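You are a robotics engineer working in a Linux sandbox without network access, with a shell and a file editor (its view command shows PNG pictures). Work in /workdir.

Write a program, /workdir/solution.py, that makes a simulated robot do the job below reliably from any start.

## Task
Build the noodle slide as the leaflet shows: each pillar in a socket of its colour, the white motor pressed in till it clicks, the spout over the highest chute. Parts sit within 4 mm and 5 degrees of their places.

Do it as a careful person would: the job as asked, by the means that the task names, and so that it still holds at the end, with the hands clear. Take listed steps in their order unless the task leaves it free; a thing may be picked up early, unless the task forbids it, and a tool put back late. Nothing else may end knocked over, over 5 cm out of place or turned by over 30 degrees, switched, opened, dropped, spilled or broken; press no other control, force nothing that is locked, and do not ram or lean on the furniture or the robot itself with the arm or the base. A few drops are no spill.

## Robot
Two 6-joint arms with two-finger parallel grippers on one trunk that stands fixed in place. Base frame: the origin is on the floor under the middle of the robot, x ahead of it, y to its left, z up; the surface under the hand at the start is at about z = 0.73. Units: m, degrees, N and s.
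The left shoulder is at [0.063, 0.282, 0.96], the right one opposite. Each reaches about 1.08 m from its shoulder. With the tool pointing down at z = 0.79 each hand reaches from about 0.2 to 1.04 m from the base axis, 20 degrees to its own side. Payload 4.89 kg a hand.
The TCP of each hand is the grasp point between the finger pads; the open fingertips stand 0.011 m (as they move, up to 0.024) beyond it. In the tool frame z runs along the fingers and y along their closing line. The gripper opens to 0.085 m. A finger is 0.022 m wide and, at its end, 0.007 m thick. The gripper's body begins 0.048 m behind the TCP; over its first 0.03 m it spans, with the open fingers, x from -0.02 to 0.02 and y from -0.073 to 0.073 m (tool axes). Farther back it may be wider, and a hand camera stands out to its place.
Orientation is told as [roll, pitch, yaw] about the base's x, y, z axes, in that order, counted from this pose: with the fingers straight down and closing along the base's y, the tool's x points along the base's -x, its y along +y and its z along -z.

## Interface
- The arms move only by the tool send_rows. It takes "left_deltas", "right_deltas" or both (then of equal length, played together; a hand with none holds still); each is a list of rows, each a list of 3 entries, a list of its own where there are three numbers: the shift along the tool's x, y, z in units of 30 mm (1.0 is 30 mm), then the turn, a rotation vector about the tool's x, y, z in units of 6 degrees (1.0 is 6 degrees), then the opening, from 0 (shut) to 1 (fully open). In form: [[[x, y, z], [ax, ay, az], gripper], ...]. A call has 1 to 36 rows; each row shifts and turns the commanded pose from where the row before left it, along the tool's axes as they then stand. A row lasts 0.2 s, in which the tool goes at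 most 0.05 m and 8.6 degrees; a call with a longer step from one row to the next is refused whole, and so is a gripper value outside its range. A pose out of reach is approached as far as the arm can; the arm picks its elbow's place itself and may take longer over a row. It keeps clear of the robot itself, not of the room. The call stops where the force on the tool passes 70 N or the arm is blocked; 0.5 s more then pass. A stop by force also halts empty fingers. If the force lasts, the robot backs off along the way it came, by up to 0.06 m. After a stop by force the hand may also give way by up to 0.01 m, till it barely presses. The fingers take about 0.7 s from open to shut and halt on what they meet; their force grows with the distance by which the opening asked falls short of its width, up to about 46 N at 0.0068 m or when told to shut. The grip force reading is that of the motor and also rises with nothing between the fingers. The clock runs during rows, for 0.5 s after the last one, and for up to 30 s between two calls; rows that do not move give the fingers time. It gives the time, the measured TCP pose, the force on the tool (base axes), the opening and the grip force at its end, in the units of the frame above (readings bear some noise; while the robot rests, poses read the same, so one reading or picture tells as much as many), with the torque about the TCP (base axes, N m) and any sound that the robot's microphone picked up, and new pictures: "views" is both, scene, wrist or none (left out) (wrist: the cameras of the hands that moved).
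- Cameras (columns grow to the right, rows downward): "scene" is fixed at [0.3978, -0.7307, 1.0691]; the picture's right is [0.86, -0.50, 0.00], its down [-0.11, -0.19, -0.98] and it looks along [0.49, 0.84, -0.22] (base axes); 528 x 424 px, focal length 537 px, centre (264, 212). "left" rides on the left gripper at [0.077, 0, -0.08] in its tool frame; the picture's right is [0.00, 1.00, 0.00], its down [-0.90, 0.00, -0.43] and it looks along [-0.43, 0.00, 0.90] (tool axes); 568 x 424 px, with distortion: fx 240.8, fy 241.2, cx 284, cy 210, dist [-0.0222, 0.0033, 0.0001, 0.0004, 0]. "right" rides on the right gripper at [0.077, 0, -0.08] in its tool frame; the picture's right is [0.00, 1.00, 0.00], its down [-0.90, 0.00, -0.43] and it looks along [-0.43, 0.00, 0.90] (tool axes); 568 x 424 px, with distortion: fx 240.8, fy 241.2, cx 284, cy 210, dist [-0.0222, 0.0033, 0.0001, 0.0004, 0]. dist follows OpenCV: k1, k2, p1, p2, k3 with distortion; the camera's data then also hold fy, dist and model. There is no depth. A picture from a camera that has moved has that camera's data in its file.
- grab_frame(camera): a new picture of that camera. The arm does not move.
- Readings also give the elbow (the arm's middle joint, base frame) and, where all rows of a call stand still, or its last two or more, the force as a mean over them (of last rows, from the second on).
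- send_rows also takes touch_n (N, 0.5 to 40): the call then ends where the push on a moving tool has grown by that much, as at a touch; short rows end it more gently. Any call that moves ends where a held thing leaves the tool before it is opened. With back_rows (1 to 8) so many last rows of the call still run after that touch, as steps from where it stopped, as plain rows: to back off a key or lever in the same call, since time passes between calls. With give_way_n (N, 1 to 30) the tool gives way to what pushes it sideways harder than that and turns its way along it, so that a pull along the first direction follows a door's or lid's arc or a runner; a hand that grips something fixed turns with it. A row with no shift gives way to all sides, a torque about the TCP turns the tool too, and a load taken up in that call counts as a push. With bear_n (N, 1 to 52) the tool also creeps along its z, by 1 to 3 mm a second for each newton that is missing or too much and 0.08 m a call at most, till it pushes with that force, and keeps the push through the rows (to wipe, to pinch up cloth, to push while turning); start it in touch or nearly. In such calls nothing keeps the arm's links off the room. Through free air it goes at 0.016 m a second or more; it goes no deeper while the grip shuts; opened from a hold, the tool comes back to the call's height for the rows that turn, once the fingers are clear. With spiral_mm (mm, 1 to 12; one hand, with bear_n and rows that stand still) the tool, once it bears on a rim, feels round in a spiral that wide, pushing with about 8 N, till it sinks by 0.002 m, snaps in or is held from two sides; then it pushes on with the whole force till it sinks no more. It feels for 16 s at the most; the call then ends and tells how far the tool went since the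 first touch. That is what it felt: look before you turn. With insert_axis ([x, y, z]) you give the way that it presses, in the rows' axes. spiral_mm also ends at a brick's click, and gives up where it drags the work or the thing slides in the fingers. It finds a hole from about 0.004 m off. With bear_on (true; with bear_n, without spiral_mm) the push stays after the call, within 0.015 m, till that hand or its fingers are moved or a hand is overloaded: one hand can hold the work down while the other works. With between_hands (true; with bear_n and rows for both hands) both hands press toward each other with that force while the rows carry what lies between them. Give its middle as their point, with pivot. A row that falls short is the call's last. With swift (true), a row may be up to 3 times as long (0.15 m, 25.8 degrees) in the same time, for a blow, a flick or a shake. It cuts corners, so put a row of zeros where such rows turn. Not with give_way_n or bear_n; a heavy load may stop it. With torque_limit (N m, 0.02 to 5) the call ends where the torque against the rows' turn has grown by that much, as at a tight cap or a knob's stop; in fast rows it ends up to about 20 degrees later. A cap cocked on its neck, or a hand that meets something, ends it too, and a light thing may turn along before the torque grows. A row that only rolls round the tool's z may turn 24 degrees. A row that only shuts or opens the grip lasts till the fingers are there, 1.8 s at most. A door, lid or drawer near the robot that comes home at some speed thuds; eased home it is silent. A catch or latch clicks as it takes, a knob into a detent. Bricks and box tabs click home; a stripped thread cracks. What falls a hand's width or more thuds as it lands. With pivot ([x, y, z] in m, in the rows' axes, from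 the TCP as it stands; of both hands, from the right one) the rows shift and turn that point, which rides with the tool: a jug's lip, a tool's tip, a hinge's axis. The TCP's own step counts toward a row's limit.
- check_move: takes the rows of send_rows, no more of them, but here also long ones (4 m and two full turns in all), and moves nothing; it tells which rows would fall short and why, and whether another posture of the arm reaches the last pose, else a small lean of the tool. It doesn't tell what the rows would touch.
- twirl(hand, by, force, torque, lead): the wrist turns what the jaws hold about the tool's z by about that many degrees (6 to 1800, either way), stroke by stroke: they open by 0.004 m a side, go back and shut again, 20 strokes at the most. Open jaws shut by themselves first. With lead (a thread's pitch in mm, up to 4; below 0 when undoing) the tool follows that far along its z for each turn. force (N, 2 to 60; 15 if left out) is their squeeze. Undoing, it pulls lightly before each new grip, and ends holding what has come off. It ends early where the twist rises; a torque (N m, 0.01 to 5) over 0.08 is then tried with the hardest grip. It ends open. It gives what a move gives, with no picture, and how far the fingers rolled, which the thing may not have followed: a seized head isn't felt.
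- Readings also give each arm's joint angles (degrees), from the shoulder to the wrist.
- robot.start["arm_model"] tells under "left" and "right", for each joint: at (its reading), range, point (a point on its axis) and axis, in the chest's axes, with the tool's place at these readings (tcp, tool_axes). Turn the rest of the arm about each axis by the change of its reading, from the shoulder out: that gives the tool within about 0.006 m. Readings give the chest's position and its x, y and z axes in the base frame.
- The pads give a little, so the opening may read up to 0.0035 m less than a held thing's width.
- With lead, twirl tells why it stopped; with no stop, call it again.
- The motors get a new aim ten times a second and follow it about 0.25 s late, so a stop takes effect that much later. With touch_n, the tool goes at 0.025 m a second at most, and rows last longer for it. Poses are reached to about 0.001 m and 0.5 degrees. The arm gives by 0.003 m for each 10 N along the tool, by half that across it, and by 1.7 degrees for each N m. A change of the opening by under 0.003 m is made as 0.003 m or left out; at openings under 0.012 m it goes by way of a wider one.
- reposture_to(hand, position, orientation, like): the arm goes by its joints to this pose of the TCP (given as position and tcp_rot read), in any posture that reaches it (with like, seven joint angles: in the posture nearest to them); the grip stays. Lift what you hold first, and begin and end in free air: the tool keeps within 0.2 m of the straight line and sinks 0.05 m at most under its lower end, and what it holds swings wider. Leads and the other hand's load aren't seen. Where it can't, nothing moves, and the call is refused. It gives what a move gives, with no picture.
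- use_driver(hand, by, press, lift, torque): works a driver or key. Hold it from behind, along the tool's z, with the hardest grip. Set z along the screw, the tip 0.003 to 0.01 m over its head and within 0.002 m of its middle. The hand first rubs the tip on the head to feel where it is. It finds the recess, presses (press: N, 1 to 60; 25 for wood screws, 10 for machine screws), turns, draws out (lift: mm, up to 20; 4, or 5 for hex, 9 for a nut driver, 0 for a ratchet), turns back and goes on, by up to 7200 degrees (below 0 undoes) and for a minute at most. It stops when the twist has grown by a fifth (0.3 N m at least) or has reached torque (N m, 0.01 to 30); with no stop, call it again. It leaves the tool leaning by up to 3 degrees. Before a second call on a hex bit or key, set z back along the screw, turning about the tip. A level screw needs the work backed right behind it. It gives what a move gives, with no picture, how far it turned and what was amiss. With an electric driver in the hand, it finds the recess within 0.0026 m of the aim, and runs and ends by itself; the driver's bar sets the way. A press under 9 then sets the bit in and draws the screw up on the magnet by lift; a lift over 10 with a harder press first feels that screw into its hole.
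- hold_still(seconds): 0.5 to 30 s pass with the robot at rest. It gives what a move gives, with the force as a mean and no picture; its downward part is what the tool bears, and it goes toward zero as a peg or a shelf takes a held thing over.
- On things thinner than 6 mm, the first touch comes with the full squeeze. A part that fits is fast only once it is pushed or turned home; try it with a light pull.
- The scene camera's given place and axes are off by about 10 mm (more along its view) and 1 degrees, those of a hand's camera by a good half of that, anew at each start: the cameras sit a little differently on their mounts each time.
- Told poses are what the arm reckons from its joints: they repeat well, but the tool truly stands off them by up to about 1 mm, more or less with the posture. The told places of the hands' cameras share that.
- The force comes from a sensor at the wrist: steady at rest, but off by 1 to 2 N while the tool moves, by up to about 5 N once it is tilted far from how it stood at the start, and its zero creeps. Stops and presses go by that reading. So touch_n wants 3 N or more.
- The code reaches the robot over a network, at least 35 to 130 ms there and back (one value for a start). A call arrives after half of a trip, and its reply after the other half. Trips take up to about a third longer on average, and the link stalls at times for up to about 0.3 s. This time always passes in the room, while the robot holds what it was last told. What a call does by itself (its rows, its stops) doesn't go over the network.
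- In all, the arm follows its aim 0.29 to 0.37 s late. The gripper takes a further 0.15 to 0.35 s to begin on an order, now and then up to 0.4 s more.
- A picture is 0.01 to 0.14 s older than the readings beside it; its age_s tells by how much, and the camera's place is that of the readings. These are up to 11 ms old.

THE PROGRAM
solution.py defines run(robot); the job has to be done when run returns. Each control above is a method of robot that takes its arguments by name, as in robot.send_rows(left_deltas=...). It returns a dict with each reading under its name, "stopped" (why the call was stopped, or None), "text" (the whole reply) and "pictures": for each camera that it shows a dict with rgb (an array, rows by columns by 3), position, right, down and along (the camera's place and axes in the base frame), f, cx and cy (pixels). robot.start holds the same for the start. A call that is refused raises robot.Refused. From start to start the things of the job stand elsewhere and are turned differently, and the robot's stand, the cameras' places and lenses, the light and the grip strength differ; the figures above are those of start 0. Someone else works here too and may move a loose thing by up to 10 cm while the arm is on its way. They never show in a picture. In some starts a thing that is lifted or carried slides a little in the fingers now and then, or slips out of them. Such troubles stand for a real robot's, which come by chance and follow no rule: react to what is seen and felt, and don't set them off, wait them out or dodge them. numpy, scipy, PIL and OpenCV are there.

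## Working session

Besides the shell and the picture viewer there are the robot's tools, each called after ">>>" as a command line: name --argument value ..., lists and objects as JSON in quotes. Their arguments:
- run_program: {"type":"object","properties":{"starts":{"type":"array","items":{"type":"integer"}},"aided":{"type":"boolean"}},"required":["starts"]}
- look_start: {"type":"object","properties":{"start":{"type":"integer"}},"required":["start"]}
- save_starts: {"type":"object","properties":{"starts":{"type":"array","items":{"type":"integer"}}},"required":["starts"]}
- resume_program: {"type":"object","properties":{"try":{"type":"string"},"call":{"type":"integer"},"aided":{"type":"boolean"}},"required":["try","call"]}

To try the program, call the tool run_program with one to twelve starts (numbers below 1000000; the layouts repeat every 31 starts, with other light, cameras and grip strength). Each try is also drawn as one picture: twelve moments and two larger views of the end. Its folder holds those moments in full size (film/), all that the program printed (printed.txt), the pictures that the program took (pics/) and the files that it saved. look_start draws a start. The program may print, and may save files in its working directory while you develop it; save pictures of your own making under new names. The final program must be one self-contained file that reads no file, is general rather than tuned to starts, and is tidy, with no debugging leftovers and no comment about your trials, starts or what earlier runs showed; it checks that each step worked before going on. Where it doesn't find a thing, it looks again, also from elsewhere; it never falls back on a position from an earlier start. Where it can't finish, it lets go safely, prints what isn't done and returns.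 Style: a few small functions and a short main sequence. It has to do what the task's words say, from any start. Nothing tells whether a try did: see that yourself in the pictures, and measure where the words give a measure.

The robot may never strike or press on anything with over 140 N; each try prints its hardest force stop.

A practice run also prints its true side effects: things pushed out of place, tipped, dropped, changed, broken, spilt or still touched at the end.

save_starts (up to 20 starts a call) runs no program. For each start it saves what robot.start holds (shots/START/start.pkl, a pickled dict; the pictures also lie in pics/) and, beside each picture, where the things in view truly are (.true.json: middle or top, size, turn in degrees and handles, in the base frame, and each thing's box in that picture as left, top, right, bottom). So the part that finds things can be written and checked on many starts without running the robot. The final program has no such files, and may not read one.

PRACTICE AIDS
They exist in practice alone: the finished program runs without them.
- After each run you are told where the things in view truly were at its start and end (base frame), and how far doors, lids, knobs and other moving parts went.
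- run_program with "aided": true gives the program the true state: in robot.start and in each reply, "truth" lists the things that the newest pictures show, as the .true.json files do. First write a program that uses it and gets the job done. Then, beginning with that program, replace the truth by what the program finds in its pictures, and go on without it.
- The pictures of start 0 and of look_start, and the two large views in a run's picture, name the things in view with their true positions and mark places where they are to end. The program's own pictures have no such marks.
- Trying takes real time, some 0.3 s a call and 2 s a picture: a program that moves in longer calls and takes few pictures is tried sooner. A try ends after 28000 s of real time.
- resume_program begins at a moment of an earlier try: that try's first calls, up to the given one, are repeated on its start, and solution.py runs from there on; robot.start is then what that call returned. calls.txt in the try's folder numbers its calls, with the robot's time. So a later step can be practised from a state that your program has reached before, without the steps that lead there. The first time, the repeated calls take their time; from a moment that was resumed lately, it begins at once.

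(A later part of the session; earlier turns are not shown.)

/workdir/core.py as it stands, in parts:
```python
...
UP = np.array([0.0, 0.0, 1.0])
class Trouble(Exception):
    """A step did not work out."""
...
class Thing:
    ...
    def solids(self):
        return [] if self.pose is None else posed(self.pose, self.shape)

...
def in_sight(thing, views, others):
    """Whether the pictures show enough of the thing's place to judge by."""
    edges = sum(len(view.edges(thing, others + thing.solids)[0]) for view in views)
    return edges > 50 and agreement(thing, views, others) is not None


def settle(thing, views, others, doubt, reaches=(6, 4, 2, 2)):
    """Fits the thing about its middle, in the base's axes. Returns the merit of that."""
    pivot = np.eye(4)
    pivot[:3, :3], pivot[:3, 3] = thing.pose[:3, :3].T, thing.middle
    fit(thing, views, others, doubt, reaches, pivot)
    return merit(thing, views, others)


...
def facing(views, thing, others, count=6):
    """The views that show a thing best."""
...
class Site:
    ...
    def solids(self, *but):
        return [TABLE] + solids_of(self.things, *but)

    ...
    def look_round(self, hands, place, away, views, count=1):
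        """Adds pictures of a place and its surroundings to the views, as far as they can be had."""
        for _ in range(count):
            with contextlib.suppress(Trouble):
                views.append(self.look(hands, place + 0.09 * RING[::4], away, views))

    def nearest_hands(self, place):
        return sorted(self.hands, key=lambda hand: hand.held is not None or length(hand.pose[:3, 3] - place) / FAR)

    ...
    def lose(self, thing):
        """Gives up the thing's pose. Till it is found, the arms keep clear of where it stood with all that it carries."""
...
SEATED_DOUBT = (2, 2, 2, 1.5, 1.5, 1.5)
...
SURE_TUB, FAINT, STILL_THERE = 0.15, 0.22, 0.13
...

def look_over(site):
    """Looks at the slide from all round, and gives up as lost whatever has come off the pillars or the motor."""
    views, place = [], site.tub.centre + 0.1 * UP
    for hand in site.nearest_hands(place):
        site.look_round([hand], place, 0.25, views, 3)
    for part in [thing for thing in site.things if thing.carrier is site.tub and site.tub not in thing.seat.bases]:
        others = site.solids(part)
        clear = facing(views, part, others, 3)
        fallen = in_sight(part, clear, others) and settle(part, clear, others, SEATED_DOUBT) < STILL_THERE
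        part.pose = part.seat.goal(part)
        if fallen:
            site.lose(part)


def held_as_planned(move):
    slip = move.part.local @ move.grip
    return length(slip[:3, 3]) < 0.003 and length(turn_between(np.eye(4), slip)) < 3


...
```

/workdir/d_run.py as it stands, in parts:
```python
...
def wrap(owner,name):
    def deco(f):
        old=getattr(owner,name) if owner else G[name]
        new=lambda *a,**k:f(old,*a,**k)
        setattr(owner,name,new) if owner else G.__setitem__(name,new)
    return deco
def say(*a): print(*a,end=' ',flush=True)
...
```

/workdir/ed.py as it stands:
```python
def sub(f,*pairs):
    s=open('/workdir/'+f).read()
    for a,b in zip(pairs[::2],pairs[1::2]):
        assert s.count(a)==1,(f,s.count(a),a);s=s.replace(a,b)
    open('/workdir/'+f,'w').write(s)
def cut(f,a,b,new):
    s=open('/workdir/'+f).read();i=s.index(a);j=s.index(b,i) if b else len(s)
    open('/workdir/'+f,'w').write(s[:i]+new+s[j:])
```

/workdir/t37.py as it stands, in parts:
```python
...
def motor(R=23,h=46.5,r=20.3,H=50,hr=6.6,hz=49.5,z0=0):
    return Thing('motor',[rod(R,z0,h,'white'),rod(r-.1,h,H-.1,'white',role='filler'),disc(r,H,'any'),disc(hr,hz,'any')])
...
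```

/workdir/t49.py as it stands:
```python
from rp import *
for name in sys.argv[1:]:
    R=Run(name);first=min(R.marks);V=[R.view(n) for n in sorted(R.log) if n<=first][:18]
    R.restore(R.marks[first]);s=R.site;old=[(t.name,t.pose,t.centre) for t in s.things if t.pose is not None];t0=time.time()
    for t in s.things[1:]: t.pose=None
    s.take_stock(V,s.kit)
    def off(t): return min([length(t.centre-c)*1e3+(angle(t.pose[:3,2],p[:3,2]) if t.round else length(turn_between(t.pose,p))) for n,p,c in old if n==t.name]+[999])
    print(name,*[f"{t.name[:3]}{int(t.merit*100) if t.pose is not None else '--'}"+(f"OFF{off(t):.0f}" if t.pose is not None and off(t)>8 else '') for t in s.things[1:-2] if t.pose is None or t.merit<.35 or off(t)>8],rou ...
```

```bash
cd /workdir && cat > /tmp/e1.py <<'EOF'
from ed import *
cut('src/j_build.py','def look_over(','def held_as_planned(','''def look_over(site, steps):
    """Looks at the slide from all round, and gives up as lost whatever has come off the pillars or the motor."""
    views, place = [], site.tub.centre + 0.1 * UP
    for hand in site.nearest_hands(place):
        site.look_round([hand], place, 0.25, views, 3)
    for part, seat in steps:
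        if part.carrier is site.tub and site.tub not in seat.bases:
            others, pose = site.solids(part), part.pose
            clear = facing(views, part, others, 3)
            gone = in_sight(part, clear, others) and settle(part, clear, others, SEATED_DOUBT) < STILL_THERE
            part.pose = pose
            if gone or any(base.pose is None for base in seat.bases):
                site.lose(part)


''')
sub('src/j_build.py','                look_over(site)\n','                look_over(site, steps)\n')
EOF
PYTHONPATH=. python /tmp/e1.py && cat > d_alarm.py <<'EOF'

# ---- dev: false alarms about the tub
@wrap(None,'check_bases')
def _(old,site,seat,views):
    if 'alarm' not in STATE:
        r=np.random.default_rng(int(site.tub.pose[0,3]*1e5));STATE['alarm']=int(r.integers(18,60))
    STATE['alarm']-=1
    if STATE['alarm']==0:
        say('ALARM');site.lose(site.tub);raise Trouble('forced alarm')
    old(site,seat,views)
EOF
cat d_run.py d_alarm.py > d_tmp.py; python build.py d_tmp.py; cp solution.py keep_023.py; python -c "import solution"; export OMP_NUM_THREADS=1; python t49.py 021_start42 022_start69 | cut -c1-200; python -m pyflakes core.py 2>&1 | head
```

```text
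1893 lines
021_start42 mot41OFF176 spo29 23
022_start69 whi30 yel32 dis30 red33 ris33 23
python3.13: No module named pyflakes
```

>>> run_program --starts '[104,136,96,100,72,75,79,85]' --aided true

```text
start 104: the program ran to its end; ended at 1317 s after 571 calls; force stops 0; side effects: none; picture: runs/023_start104/film.png
truly, at the start (base frame, m): noodle slide tub middle [0.71, 0.075, 0.748], turned -90.0 degrees; blue-banded pillar middle [0.832, -0.143, 0.83], turned -87.0 degrees; blue-banded pillar middle [0.842, -0.323, 0.83], turned -87.0 degrees; bamboo chute middle [0.667, 0.372, 0.768], turned -77.0 degrees; white-banded pillar middle [0.756, -0.147, 0.807], turned -87.0 degrees; white-banded pillar middle [0.839, -0.263, 0.807], turned -87.0 degrees; bamboo chute middle [0.735, 0.388, 0.768], turned -77.0 degrees; yellow-banded pillar middle [0.684, -0.211, 0.783], turned -87.0 degrees; yellow-banded pillar middle [0.69, -0.331, 0.783], turned -87.0 degrees; bamboo chute middle [0.804, 0.403, 0.768], turned -77.0 degrees; red-banded pillar middle [0.581, -0.415, 0.755], turned 165.0 degrees; red-banded pillar middle [0.662, -0.4, 0.755], turned -158.0 degrees; bamboo chute middle [0.872, 0.419, 0.768], turned -77.0 degrees; riser pipe middle [0.76, -0.207, 0.798], turned -87.0 degrees; riser pipe middle [0.766, -0.327, 0.798], turned -87.0 degrees; noodle basket middle [0.561, 0.299, 0.75], turned -83.0 degrees
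truly, at the end (base frame, m): noodle slide tub middle [0.71, 0.076, 0.748], turned -90.0 degrees; blue-banded pillar middle [0.795, 0.075, 0.837], turned 3.0 degrees; blue-banded pillar middle [0.796, 0.006, 0.837], turned 3.0 degrees; bamboo chute middle [0.795, 0.059, 0.95], turned -90.0 degrees; white-banded pillar middle [0.741, -0.04, 0.814], turned -117.0 degrees; white-banded pillar middle [0.67, -0.039, 0.814], turned 49.0 degrees; bamboo chute middle [0.724, -0.039, 0.903], turned -180.0 degrees; yellow-banded pillar middle [0.625, 0.015, 0.79], turned -56.0 degrees; yellow-banded pillar middle [0.626, 0.086, 0.79], turned 4.0 degrees; bamboo chute middle [0.625, 0.032, 0.856], turned 90.0 degrees; red-banded pillar middle [0.751, 0.131, 0.767], turned -165.0 degrees; red-banded pillar middle [0.68, 0.131, 0.767], turned -147.0 degrees; bamboo chute middle [0.697, 0.131, 0.809], turned 0.0 degrees; riser pipe middle [0.795, 0.194, 0.931], turned -102.0 degrees; riser pipe middle [0.795, 0.194, 0.831], turned -102.0 degrees; noodle basket middle [0.804, 0.13, 0.762], turned -53.0 degrees
#306 blue pillar: no free way for the arm
#401 riser: forced alarm
#571 cpu 176 real 1712 MB 245

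start 136: the program ran to its end; ended at 1450 s after 653 calls; force stops 0; side effects: none; picture: runs/023_start136/film.png
truly, at the start (base frame, m): noodle slide tub middle [0.833, 0.133, 0.748], turned -86.0 degrees; blue-banded pillar middle [0.924, -0.115, 0.83], turned -90.0 degrees; blue-banded pillar middle [0.924, -0.295, 0.83], turned -90.0 degrees; bamboo chute middle [0.758, 0.452, 0.768], turned -95.0 degrees; white-banded pillar middle [0.848, -0.115, 0.807], turned -90.0 degrees; white-banded pillar middle [0.924, -0.235, 0.807], turned -90.0 degrees; bamboo chute middle [0.827, 0.445, 0.768], turned -95.0 degrees; yellow-banded pillar middle [0.772, -0.175, 0.783], turned -90.0 degrees; yellow-banded pillar middle [0.772, -0.295, 0.783], turned -90.0 degrees; bamboo chute middle [0.897, 0.439, 0.768], turned -95.0 degrees; red-banded pillar middle [0.993, -0.242, 0.755], turned -117.0 degrees; red-banded pillar middle [0.626, -0.215, 0.755], turned 136.0 degrees; bamboo chute middle [0.967, 0.433, 0.768], turned -95.0 degrees; riser pipe middle [0.848, -0.175, 0.798], turned -90.0 degrees; riser pipe middle [0.848, -0.295, 0.798], turned -90.0 degrees; noodle basket middle [0.62, 0.196, 0.75], turned -131.0 degrees
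truly, at the end (base frame, m): noodle slide tub middle [0.833, 0.133, 0.748], turned -86.0 degrees; blue-banded pillar middle [0.923, 0.069, 0.837], turned -130.0 degrees; blue-banded pillar middle [0.918, 0.139, 0.837], turned -46.0 degrees; bamboo chute middle [0.919, 0.123, 0.95], turned -86.0 degrees; white-banded pillar middle [0.871, 0.02, 0.814], turned -70.0 degrees; white-banded pillar middle [0.801, 0.015, 0.814], turned -117.0 degrees; bamboo chute middle [0.855, 0.019, 0.903], turned -176.0 degrees; yellow-banded pillar middle [0.752, 0.066, 0.79], turned -100.0 degrees; yellow-banded pillar middle [0.747, 0.136, 0.79], turned -27.0 degrees; bamboo chute middle [0.75, 0.083, 0.856], turned 94.0 degrees; red-banded pillar middle [0.869, 0.19, 0.767], turned 165.0 degrees; red-banded pillar middle [0.799, 0.185, 0.767], turned 170.0 degrees; bamboo chute middle [0.816, 0.186, 0.809], turned 4.0 degrees; riser pipe middle [0.909, 0.257, 0.831], turned -86.0 degrees; riser pipe middle [0.909, 0.257, 0.931], turned -100.0 degrees; noodle basket middle [0.922, 0.194, 0.762], turned -78.0 degrees
#151 red pillar: it has shifted
#506 spout: the left hand did not arrive: stopped in row 6 (left hand): the held thing left the tool; the commanded pose is now the measured one
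#653 cpu 209 real 1979 MB 230

start 96: the program ran to its end; ended at 1083 s after 508 calls; force stops 0; side effects: none; picture: runs/023_start96/film.png
truly, at the start (base frame, m): noodle slide tub middle [0.67, -0.039, 0.748], turned -93.0 degrees; blue-banded pillar middle [0.824, -0.265, 0.83], turned -90.0 degrees; blue-banded pillar middle [0.824, -0.445, 0.83], turned -90.0 degrees; bamboo chute middle [0.678, 0.297, 0.768], turned -88.0 degrees; white-banded pillar middle [0.748, -0.265, 0.807], turned -90.0 degrees; white-banded pillar middle [0.824, -0.385, 0.807], turned -90.0 degrees; bamboo chute middle [0.748, 0.299, 0.768], turned -88.0 degrees; yellow-banded pillar middle [0.672, -0.325, 0.783], turned -90.0 degrees; yellow-banded pillar middle [0.672, -0.445, 0.783], turned -90.0 degrees; bamboo chute middle [0.818, 0.301, 0.768], turned -88.0 degrees; red-banded pillar middle [0.876, -0.044, 0.755], turned -19.0 degrees; red-banded pillar middle [0.964, -0.44, 0.755], turned 128.0 degrees; bamboo chute middle [0.888, 0.303, 0.768], turned -88.0 degrees; riser pipe middle [0.748, -0.325, 0.798], turned -90.0 degrees; riser pipe middle [0.748, -0.445, 0.798], turned -90.0 degrees; noodle basket middle [0.551, 0.182, 0.75], turned 128.0 degrees
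truly, at the end (base frame, m): noodle slide tub middle [0.67, -0.039, 0.748], turned -93.0 degrees; blue-banded pillar middle [0.755, -0.044, 0.837], turned -107.0 degrees; blue-banded pillar middle [0.752, -0.114, 0.837], turned 12.0 degrees; bamboo chute middle [0.754, -0.059, 0.95], turned -93.0 degrees; white-banded pillar middle [0.694, -0.156, 0.814], turned -63.0 degrees; white-banded pillar middle [0.624, -0.152, 0.814], turned -48.0 degrees; bamboo chute middle [0.678, -0.154, 0.903], turned 177.0 degrees; yellow-banded pillar middle [0.582, -0.094, 0.79], turned -63.0 degrees; yellow-banded pillar middle [0.586, -0.024, 0.79], turned 12.0 degrees; bamboo chute middle [0.583, -0.078, 0.856], turned 87.0 degrees; red-banded pillar middle [0.713, 0.014, 0.767], turned -21.0 degrees; red-banded pillar middle [0.643, 0.017, 0.767], turned 173.0 degrees; bamboo chute middle [0.659, 0.016, 0.809], turned -3.0 degrees; riser pipe middle [0.761, 0.075, 0.931], turned 14.0 degrees; riser pipe middle [0.761, 0.074, 0.831], turned -124.0 degrees; noodle basket middle [0.766, 0.011, 0.762], turned 110.0 degrees
#508 cpu 110 real 1446 MB 226

start 100: the program ran to its end; ended at 1286 s after 580 calls; force stops 0; side effects: none; picture: runs/023_start100/film.png
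truly, at the start (base frame, m): noodle slide tub middle [0.71, -0.055, 0.748], turned -91.0 degrees; blue-banded pillar middle [0.878, -0.255, 0.83], turned -90.0 degrees; blue-banded pillar middle [0.878, -0.435, 0.83], turned -90.0 degrees; bamboo chute middle [0.653, 0.26, 0.768], turned -95.0 degrees; white-banded pillar middle [0.802, -0.255, 0.807], turned -90.0 degrees; white-banded pillar middle [0.878, -0.375, 0.807], turned -90.0 degrees; bamboo chute middle [0.722, 0.253, 0.768], turned -95.0 degrees; yellow-banded pillar middle [0.726, -0.315, 0.783], turned -90.0 degrees; yellow-banded pillar middle [0.726, -0.435, 0.783], turned -90.0 degrees; bamboo chute middle [0.792, 0.247, 0.768], turned -95.0 degrees; red-banded pillar middle [0.609, -0.518, 0.755], turned -56.0 degrees; red-banded pillar middle [0.745, -0.515, 0.755], turned 38.0 degrees; bamboo chute middle [0.862, 0.241, 0.768], turned -95.0 degrees; riser pipe middle [0.802, -0.315, 0.798], turned -90.0 degrees; riser pipe middle [0.802, -0.435, 0.798], turned -90.0 degrees; noodle basket middle [0.534, 0.29, 0.75], turned -73.0 degrees
truly, at the end (base frame, m): noodle slide tub middle [0.71, -0.055, 0.748], turned -91.0 degrees; blue-banded pillar middle [0.795, -0.056, 0.837], turned -1.0 degrees; blue-banded pillar middle [0.795, -0.126, 0.837], turned 75.0 degrees; bamboo chute middle [0.796, -0.073, 0.95], turned -90.0 degrees; white-banded pillar middle [0.739, -0.17, 0.814], turned -90.0 degrees; white-banded pillar middle [0.669, -0.169, 0.814], turned -45.0 degrees; bamboo chute middle [0.722, -0.169, 0.903], turned 179.0 degrees; yellow-banded pillar middle [0.625, -0.113, 0.79], turned -60.0 degrees; yellow-banded pillar middle [0.626, -0.044, 0.79], turned 14.0 degrees; bamboo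 chute middle [0.625, -0.097, 0.856], turned 89.0 degrees; red-banded pillar middle [0.752, 0.0, 0.767], turned -7.0 degrees; red-banded pillar middle [0.681, 0.0, 0.767], turned 83.0 degrees; bamboo chute middle [0.698, 0.001, 0.809], turned 0.0 degrees; riser pipe middle [0.797, 0.062, 0.931], turned -1.0 degrees; riser pipe middle [0.797, 0.062, 0.831], turned -121.0 degrees; noodle basket middle [0.804, -0.001, 0.762], turned -88.0 degrees
#64 motor: it is not where it was
#349 blue pillar: forced alarm
#580 cpu 132 real 1658 MB 229

start 72: the program ran to its end; ended at 1282 s after 581 calls; force stops 0; side effects: none; picture: runs/023_start72/film.png
truly, at the start (base frame, m): noodle slide tub middle [0.72, 0.01, 0.748], turned -90.0 degrees; blue-banded pillar middle [0.828, -0.22, 0.83], turned -90.0 degrees; blue-banded pillar middle [0.827, -0.4, 0.83], turned -90.0 degrees; bamboo chute middle [0.669, 0.313, 0.768], turned -88.0 degrees; white-banded pillar middle [0.752, -0.219, 0.807], turned -90.0 degrees; white-banded pillar middle [0.828, -0.34, 0.807], turned -90.0 degrees; bamboo chute middle [0.739, 0.316, 0.768], turned -88.0 degrees; yellow-banded pillar middle [0.676, -0.279, 0.783], turned -90.0 degrees; yellow-banded pillar middle [0.675, -0.399, 0.783], turned -90.0 degrees; bamboo chute middle [0.809, 0.318, 0.768], turned -88.0 degrees; red-banded pillar middle [0.935, -0.049, 0.755], turned -121.0 degrees; red-banded pillar middle [0.54, -0.449, 0.755], turned 30.0 degrees; bamboo chute middle [0.879, 0.32, 0.768], turned -88.0 degrees; riser pipe middle [0.752, -0.279, 0.798], turned -90.0 degrees; riser pipe middle [0.751, -0.399, 0.798], turned -90.0 degrees; noodle basket middle [0.559, 0.291, 0.75], turned -90.0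 degrees
truly, at the end (base frame, m): noodle slide tub middle [0.72, 0.01, 0.748], turned -90.0 degrees; blue-banded pillar middle [0.805, -0.06, 0.837], turned -53.0 degrees; blue-banded pillar middle [0.805, 0.01, 0.837], turned -31.0 degrees; bamboo chute middle [0.805, -0.007, 0.95], turned -91.0 degrees; white-banded pillar middle [0.75, -0.105, 0.814], turned -85.0 degrees; white-banded pillar middle [0.68, -0.105, 0.814], turned -46.0 degrees; bamboo chute middle [0.733, -0.106, 0.903], turned 180.0 degrees; yellow-banded pillar middle [0.635, -0.05, 0.79], turned -60.0 degrees; yellow-banded pillar middle [0.635, 0.02, 0.79], turned 15.0 degrees; bamboo chute middle [0.635, -0.033, 0.856], turned 90.0 degrees; red-banded pillar middle [0.69, 0.065, 0.767], turned -77.0 degrees; red-banded pillar middle [0.76, 0.065, 0.767], turned 58.0 degrees; bamboo chute middle [0.706, 0.066, 0.809], turned -1.0 degrees; riser pipe middle [0.805, 0.128, 0.831], turned -77.0 degrees; riser pipe middle [0.805, 0.128, 0.931], turned -17.0 degrees; noodle basket middle [0.814, 0.065, 0.762], turned -61.0 degrees
#340 chute: forced alarm
#440 riser: the tub is not where it was
#581 cpu 135 real 1689 MB 229

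start 75: the program ran to its end; ended at 1245 s after 558 calls; force stops 0; side effects: none; picture: runs/023_start75/film.png
truly, at the start (base frame, m): noodle slide tub middle [0.702, -0.007, 0.748], turned -93.0 degrees; blue-banded pillar middle [0.874, -0.215, 0.83], turned -90.0 degrees; blue-banded pillar middle [0.874, -0.395, 0.83], turned -90.0 degrees; bamboo chute middle [0.755, 0.507, 0.761], turned 156.0 degrees; white-banded pillar middle [0.798, -0.215, 0.807], turned -90.0 degrees; white-banded pillar middle [0.874, -0.335, 0.807], turned -90.0 degrees; bamboo chute middle [0.773, 0.28, 0.768], turned -90.0 degrees; yellow-banded pillar middle [0.722, -0.275, 0.783], turned -90.0 degrees; yellow-banded pillar middle [0.722, -0.395, 0.783], turned -90.0 degrees; bamboo chute middle [0.843, 0.28, 0.768], turned -90.0 degrees; red-banded pillar middle [0.912, 0.06, 0.755], turned -74.0 degrees; red-banded pillar middle [0.959, -0.094, 0.755], turned -141.0 degrees; bamboo chute middle [0.913, 0.279, 0.768], turned -90.0 degrees; riser pipe middle [0.798, -0.275, 0.798], turned -90.0 degrees; riser pipe middle [0.798, -0.395, 0.798], turned -90.0 degrees; noodle basket middle [0.602, 0.21, 0.75], turned 79.0 degrees
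truly, at the end (base frame, m): noodle slide tub middle [0.702, -0.007, 0.748], turned -93.0 degrees; blue-banded pillar middle [0.787, -0.011, 0.837], turned -2.0 degrees; blue-banded pillar middle [0.783, -0.081, 0.837], turned 72.0 degrees; bamboo chute middle [0.786, -0.028, 0.95], turned -93.0 degrees; white-banded pillar middle [0.726, -0.123, 0.814], turned -108.0 degrees; white-banded pillar middle [0.656, -0.12, 0.814], turned -48.0 degrees; bamboo chute middle [0.71, -0.123, 0.903], turned 177.0 degrees; yellow-banded pillar middle [0.614, -0.063, 0.79], turned -77.0 degrees; yellow-banded pillar middle [0.618, 0.007, 0.79], turned 12.0 degrees; bamboo chute middle [0.615, -0.046, 0.856], turned 87.0 degrees; red-banded pillar middle [0.745, 0.046, 0.767], turned -75.0 degrees; red-banded pillar middle [0.674, 0.049, 0.767], turned -116.0 degrees; bamboo chute middle [0.691, 0.049, 0.809], turned -3.0 degrees; riser pipe middle [0.792, 0.107, 0.931], turned -2.0 degrees; riser pipe middle [0.792, 0.107, 0.831], turned -107.0 degrees; noodle basket middle [0.797, 0.044, 0.762], turned 61.0 degrees
#267 white pillar: forced alarm
#558 cpu 121 real 1642 MB 229

start 79: the program ran to its end; ended at 1113 s after 488 calls; force stops 0; side effects: none; picture: runs/023_start79/film.png
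truly, at the start (base frame, m): noodle slide tub middle [0.682, 0.082, 0.748], turned -90.0 degrees; blue-banded pillar middle [0.774, -0.165, 0.83], turned -90.0 degrees; blue-banded pillar middle [0.774, -0.345, 0.83], turned -90.0 degrees; bamboo chute middle [0.582, 0.399, 0.768], turned -85.0 degrees; white-banded pillar middle [0.698, -0.165, 0.807], turned -90.0 degrees; white-banded pillar middle [0.774, -0.285, 0.807], turned -90.0 degrees; bamboo chute middle [0.652, 0.406, 0.768], turned -85.0 degrees; yellow-banded pillar middle [0.622, -0.225, 0.783], turned -90.0 degrees; yellow-banded pillar middle [0.622, -0.345, 0.783], turned -90.0 degrees; bamboo chute middle [0.721, 0.412, 0.768], turned -85.0 degrees; red-banded pillar middle [0.622, -0.165, 0.76], turned -90.0 degrees; red-banded pillar middle [0.871, -0.061, 0.755], turned -156.0 degrees; bamboo chute middle [0.791, 0.418, 0.768], turned -85.0 degrees; riser pipe middle [0.698, -0.225, 0.798], turned -90.0 degrees; riser pipe middle [0.698, -0.345, 0.798], turned -90.0 degrees; noodle basket middle [0.497, 0.175, 0.75], turned 95.0 degrees
truly, at the end (base frame, m): noodle slide tub middle [0.682, 0.082, 0.748], turned -90.0 degrees; blue-banded pillar middle [0.767, 0.081, 0.837], turned 2.0 degrees; blue-banded pillar middle [0.767, 0.012, 0.837], turned 0.0 degrees; bamboo chute middle [0.767, 0.065, 0.95], turned -90.0 degrees; white-banded pillar middle [0.712, -0.033, 0.814], turned -90.0 degrees; white-banded pillar middle [0.642, -0.033, 0.814], turned -45.0 degrees; bamboo chute middle [0.695, -0.033, 0.903], turned 180.0 degrees; yellow-banded pillar middle [0.597, 0.092, 0.79], turned 0.0 degrees; yellow-banded pillar middle [0.596, 0.022, 0.79], turned -61.0 degrees; bamboo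 chute middle [0.596, 0.039, 0.856], turned 90.0 degrees; red-banded pillar middle [0.722, 0.137, 0.767], turned -46.0 degrees; red-banded pillar middle [0.652, 0.137, 0.767], turned -157.0 degrees; bamboo chute middle [0.669, 0.137, 0.809], turned 0.0 degrees; riser pipe middle [0.767, 0.2, 0.931], turned -104.0 degrees; riser pipe middle [0.767, 0.2, 0.831], turned -75.0 degrees; noodle basket middle [0.775, 0.137, 0.762], turned 139.0 degrees
#488 cpu 117 real 1462 MB 243

start 85: the program ran to its end; ended at 1707 s after 707 calls; force stops 0; side effects: slide dish is still touched; picture: runs/023_start85/film.png
truly, at the start (base frame, m): noodle slide tub middle [0.84, 0.185, 0.748], turned -97.0 degrees; blue-banded pillar middle [0.924, -0.065, 0.83], turned -90.0 degrees; blue-banded pillar middle [0.924, -0.245, 0.83], turned -90.0 degrees; bamboo chute middle [0.745, 0.469, 0.768], turned -90.0 degrees; white-banded pillar middle [0.848, -0.065, 0.807], turned -90.0 degrees; white-banded pillar middle [0.924, -0.185, 0.807], turned -90.0 degrees; bamboo chute middle [0.815, 0.469, 0.768], turned -90.0 degrees; yellow-banded pillar middle [0.772, -0.125, 0.783], turned -90.0 degrees; yellow-banded pillar middle [0.772, -0.245, 0.783], turned -90.0 degrees; bamboo chute middle [0.885, 0.469, 0.768], turned -90.0 degrees; red-banded pillar middle [0.886, -0.329, 0.755], turned -88.0 degrees; red-banded pillar middle [0.708, -0.305, 0.755], turned 107.0 degrees; bamboo chute middle [0.955, 0.469, 0.768], turned -90.0 degrees; riser pipe middle [0.848, -0.125, 0.798], turned -90.0 degrees; riser pipe middle [0.848, -0.245, 0.798], turned -90.0 degrees; noodle basket middle [0.726, 0.619, 0.75], turned -25.0 degrees
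truly, at the end (base frame, m): noodle slide tub middle [0.84, 0.185, 0.748], turned -97.0 degrees; blue-banded pillar middle [0.916, 0.105, 0.837], turned -142.0 degrees; blue-banded pillar middle [0.924, 0.175, 0.837], turned -67.0 degrees; bamboo chute middle [0.922, 0.158, 0.95], turned -97.0 degrees; white-banded pillar middle [0.856, 0.066, 0.814], turned -82.0 degrees; white-banded pillar middle [0.787, 0.075, 0.814], turned -141.0 degrees; bamboo chute middle [0.839, 0.069, 0.903], turned 173.0 degrees; yellow-banded pillar middle [0.749, 0.134, 0.79], turned -81.0 degrees; yellow-banded pillar middle [0.756, 0.204, 0.79], turned -6.0 degrees; bamboo chute middle [0.75, 0.151, 0.856], turned 83.0 degrees; red-banded pillar middle [0.816, 0.242, 0.767], turned -65.0 degrees; red-banded pillar middle [0.886, 0.235, 0.767], turned 146.0 degrees; bamboo chute middle [0.833, 0.24, 0.809], turned -6.0 degrees; riser pipe middle [0.937, 0.292, 0.831], turned -111.0 degrees; riser pipe middle [0.937, 0.292, 0.931], turned -126.0 degrees; noodle basket middle [0.938, 0.229, 0.762], turned -33.0 degrees
#45 basket: it is not where it was
#382 blue pillar: forced alarm
#605 dish: it does not go in
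#630 dish: it does not go in
#655 dish: it does not go in
#680 dish: it does not go in
#706 dish: it does not go in
#707 enough
#707 cpu 144 real 2870 MB 232
```

```bash
cd /workdir; ls; wc -l src/*; grep -n "dish\|black" runs/023_start85/log.txt | head -80
```

```text
__pycache__
ba.py
build.py
core.py
d_alarm.py
d_drop.py
d_run.py
d_survey.py
d_sv.py
d_tmp.py
d_truth.py
det.sh
dev.py
ed.py
geo.py
keep_012.py
keep_015.py
keep_016.py
keep_019.py
keep_020.py
keep_021.py
keep_022.py
keep_023.py
ld.py
mc.sh
mc.txt
mock.py
o1.txt
o2.txt
off.py
pics
pl.sh
px.py
rp.py
runs
sf.py
shots
solution.py
src
src_before21
start0
stats.pkl
t1.py
t10.py
t11.py
t12.py
t13.py
t14.py
t15.py
t16.py
t17.py
t18.py
t19.py
t2.py
t20.py
t21.py
t22.py
t23.py
t24.py
t25.py
t26.py
t27.py
t28.py
t29.py
t3.py
t30.py
t31.py
t32.py
t33.py
t34.py
t35.py
t36.py
t37.py
t38.py
t39.py
t4.py
t40.py
t41.py
t42.py
t43.py
t44.py
t45.py
t46.py
t47.py
t48.py
t49.py
t5.py
t50.py
t51.py
t52.py
t53.py
t54.py
t55.py
t56.py
t57.py
t58.py
t59.py
t6.py
t60.py
t61.py
t62.py
t63.py
t7.py
t8.py
t9.py
v
x_all.pkl
x_all2.pkl
x_tub.pkl
  154 src/a_geo.py
   90 src/b_arm.py
  294 src/c_kit.py
  176 src/d_view.py
  183 src/e_find.py
  140 src/f_plan.py
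  100 src/g_hand.py
  208 src/h_site.py
  156 src/i_work.py
  291 src/j_build.py
 1792 total
63:#541 1201s black pillar r30/30 [ 923.8 -126.2  854.4]  ght#545:65/0.6/0d f6:0.7 ght#548:64/0.3/0d f30:0.5 hold#553:62/0.6/0.1d w23.6 
65:#564 1252s dish r30/30 [ 987.7 -175.   748.7]  ght#567:75/0.5/0d f6:0.6 ght#571:74/0.7/0d f30:0.9 SLID#575:68/6.4/-0.8d w54.7 
67:  *** dish: it does not go in
70:  *** dish: it does not go in
73:  *** dish: it does not go in
76:  *** dish: it does not go in
79:  *** dish: it does not go in
```

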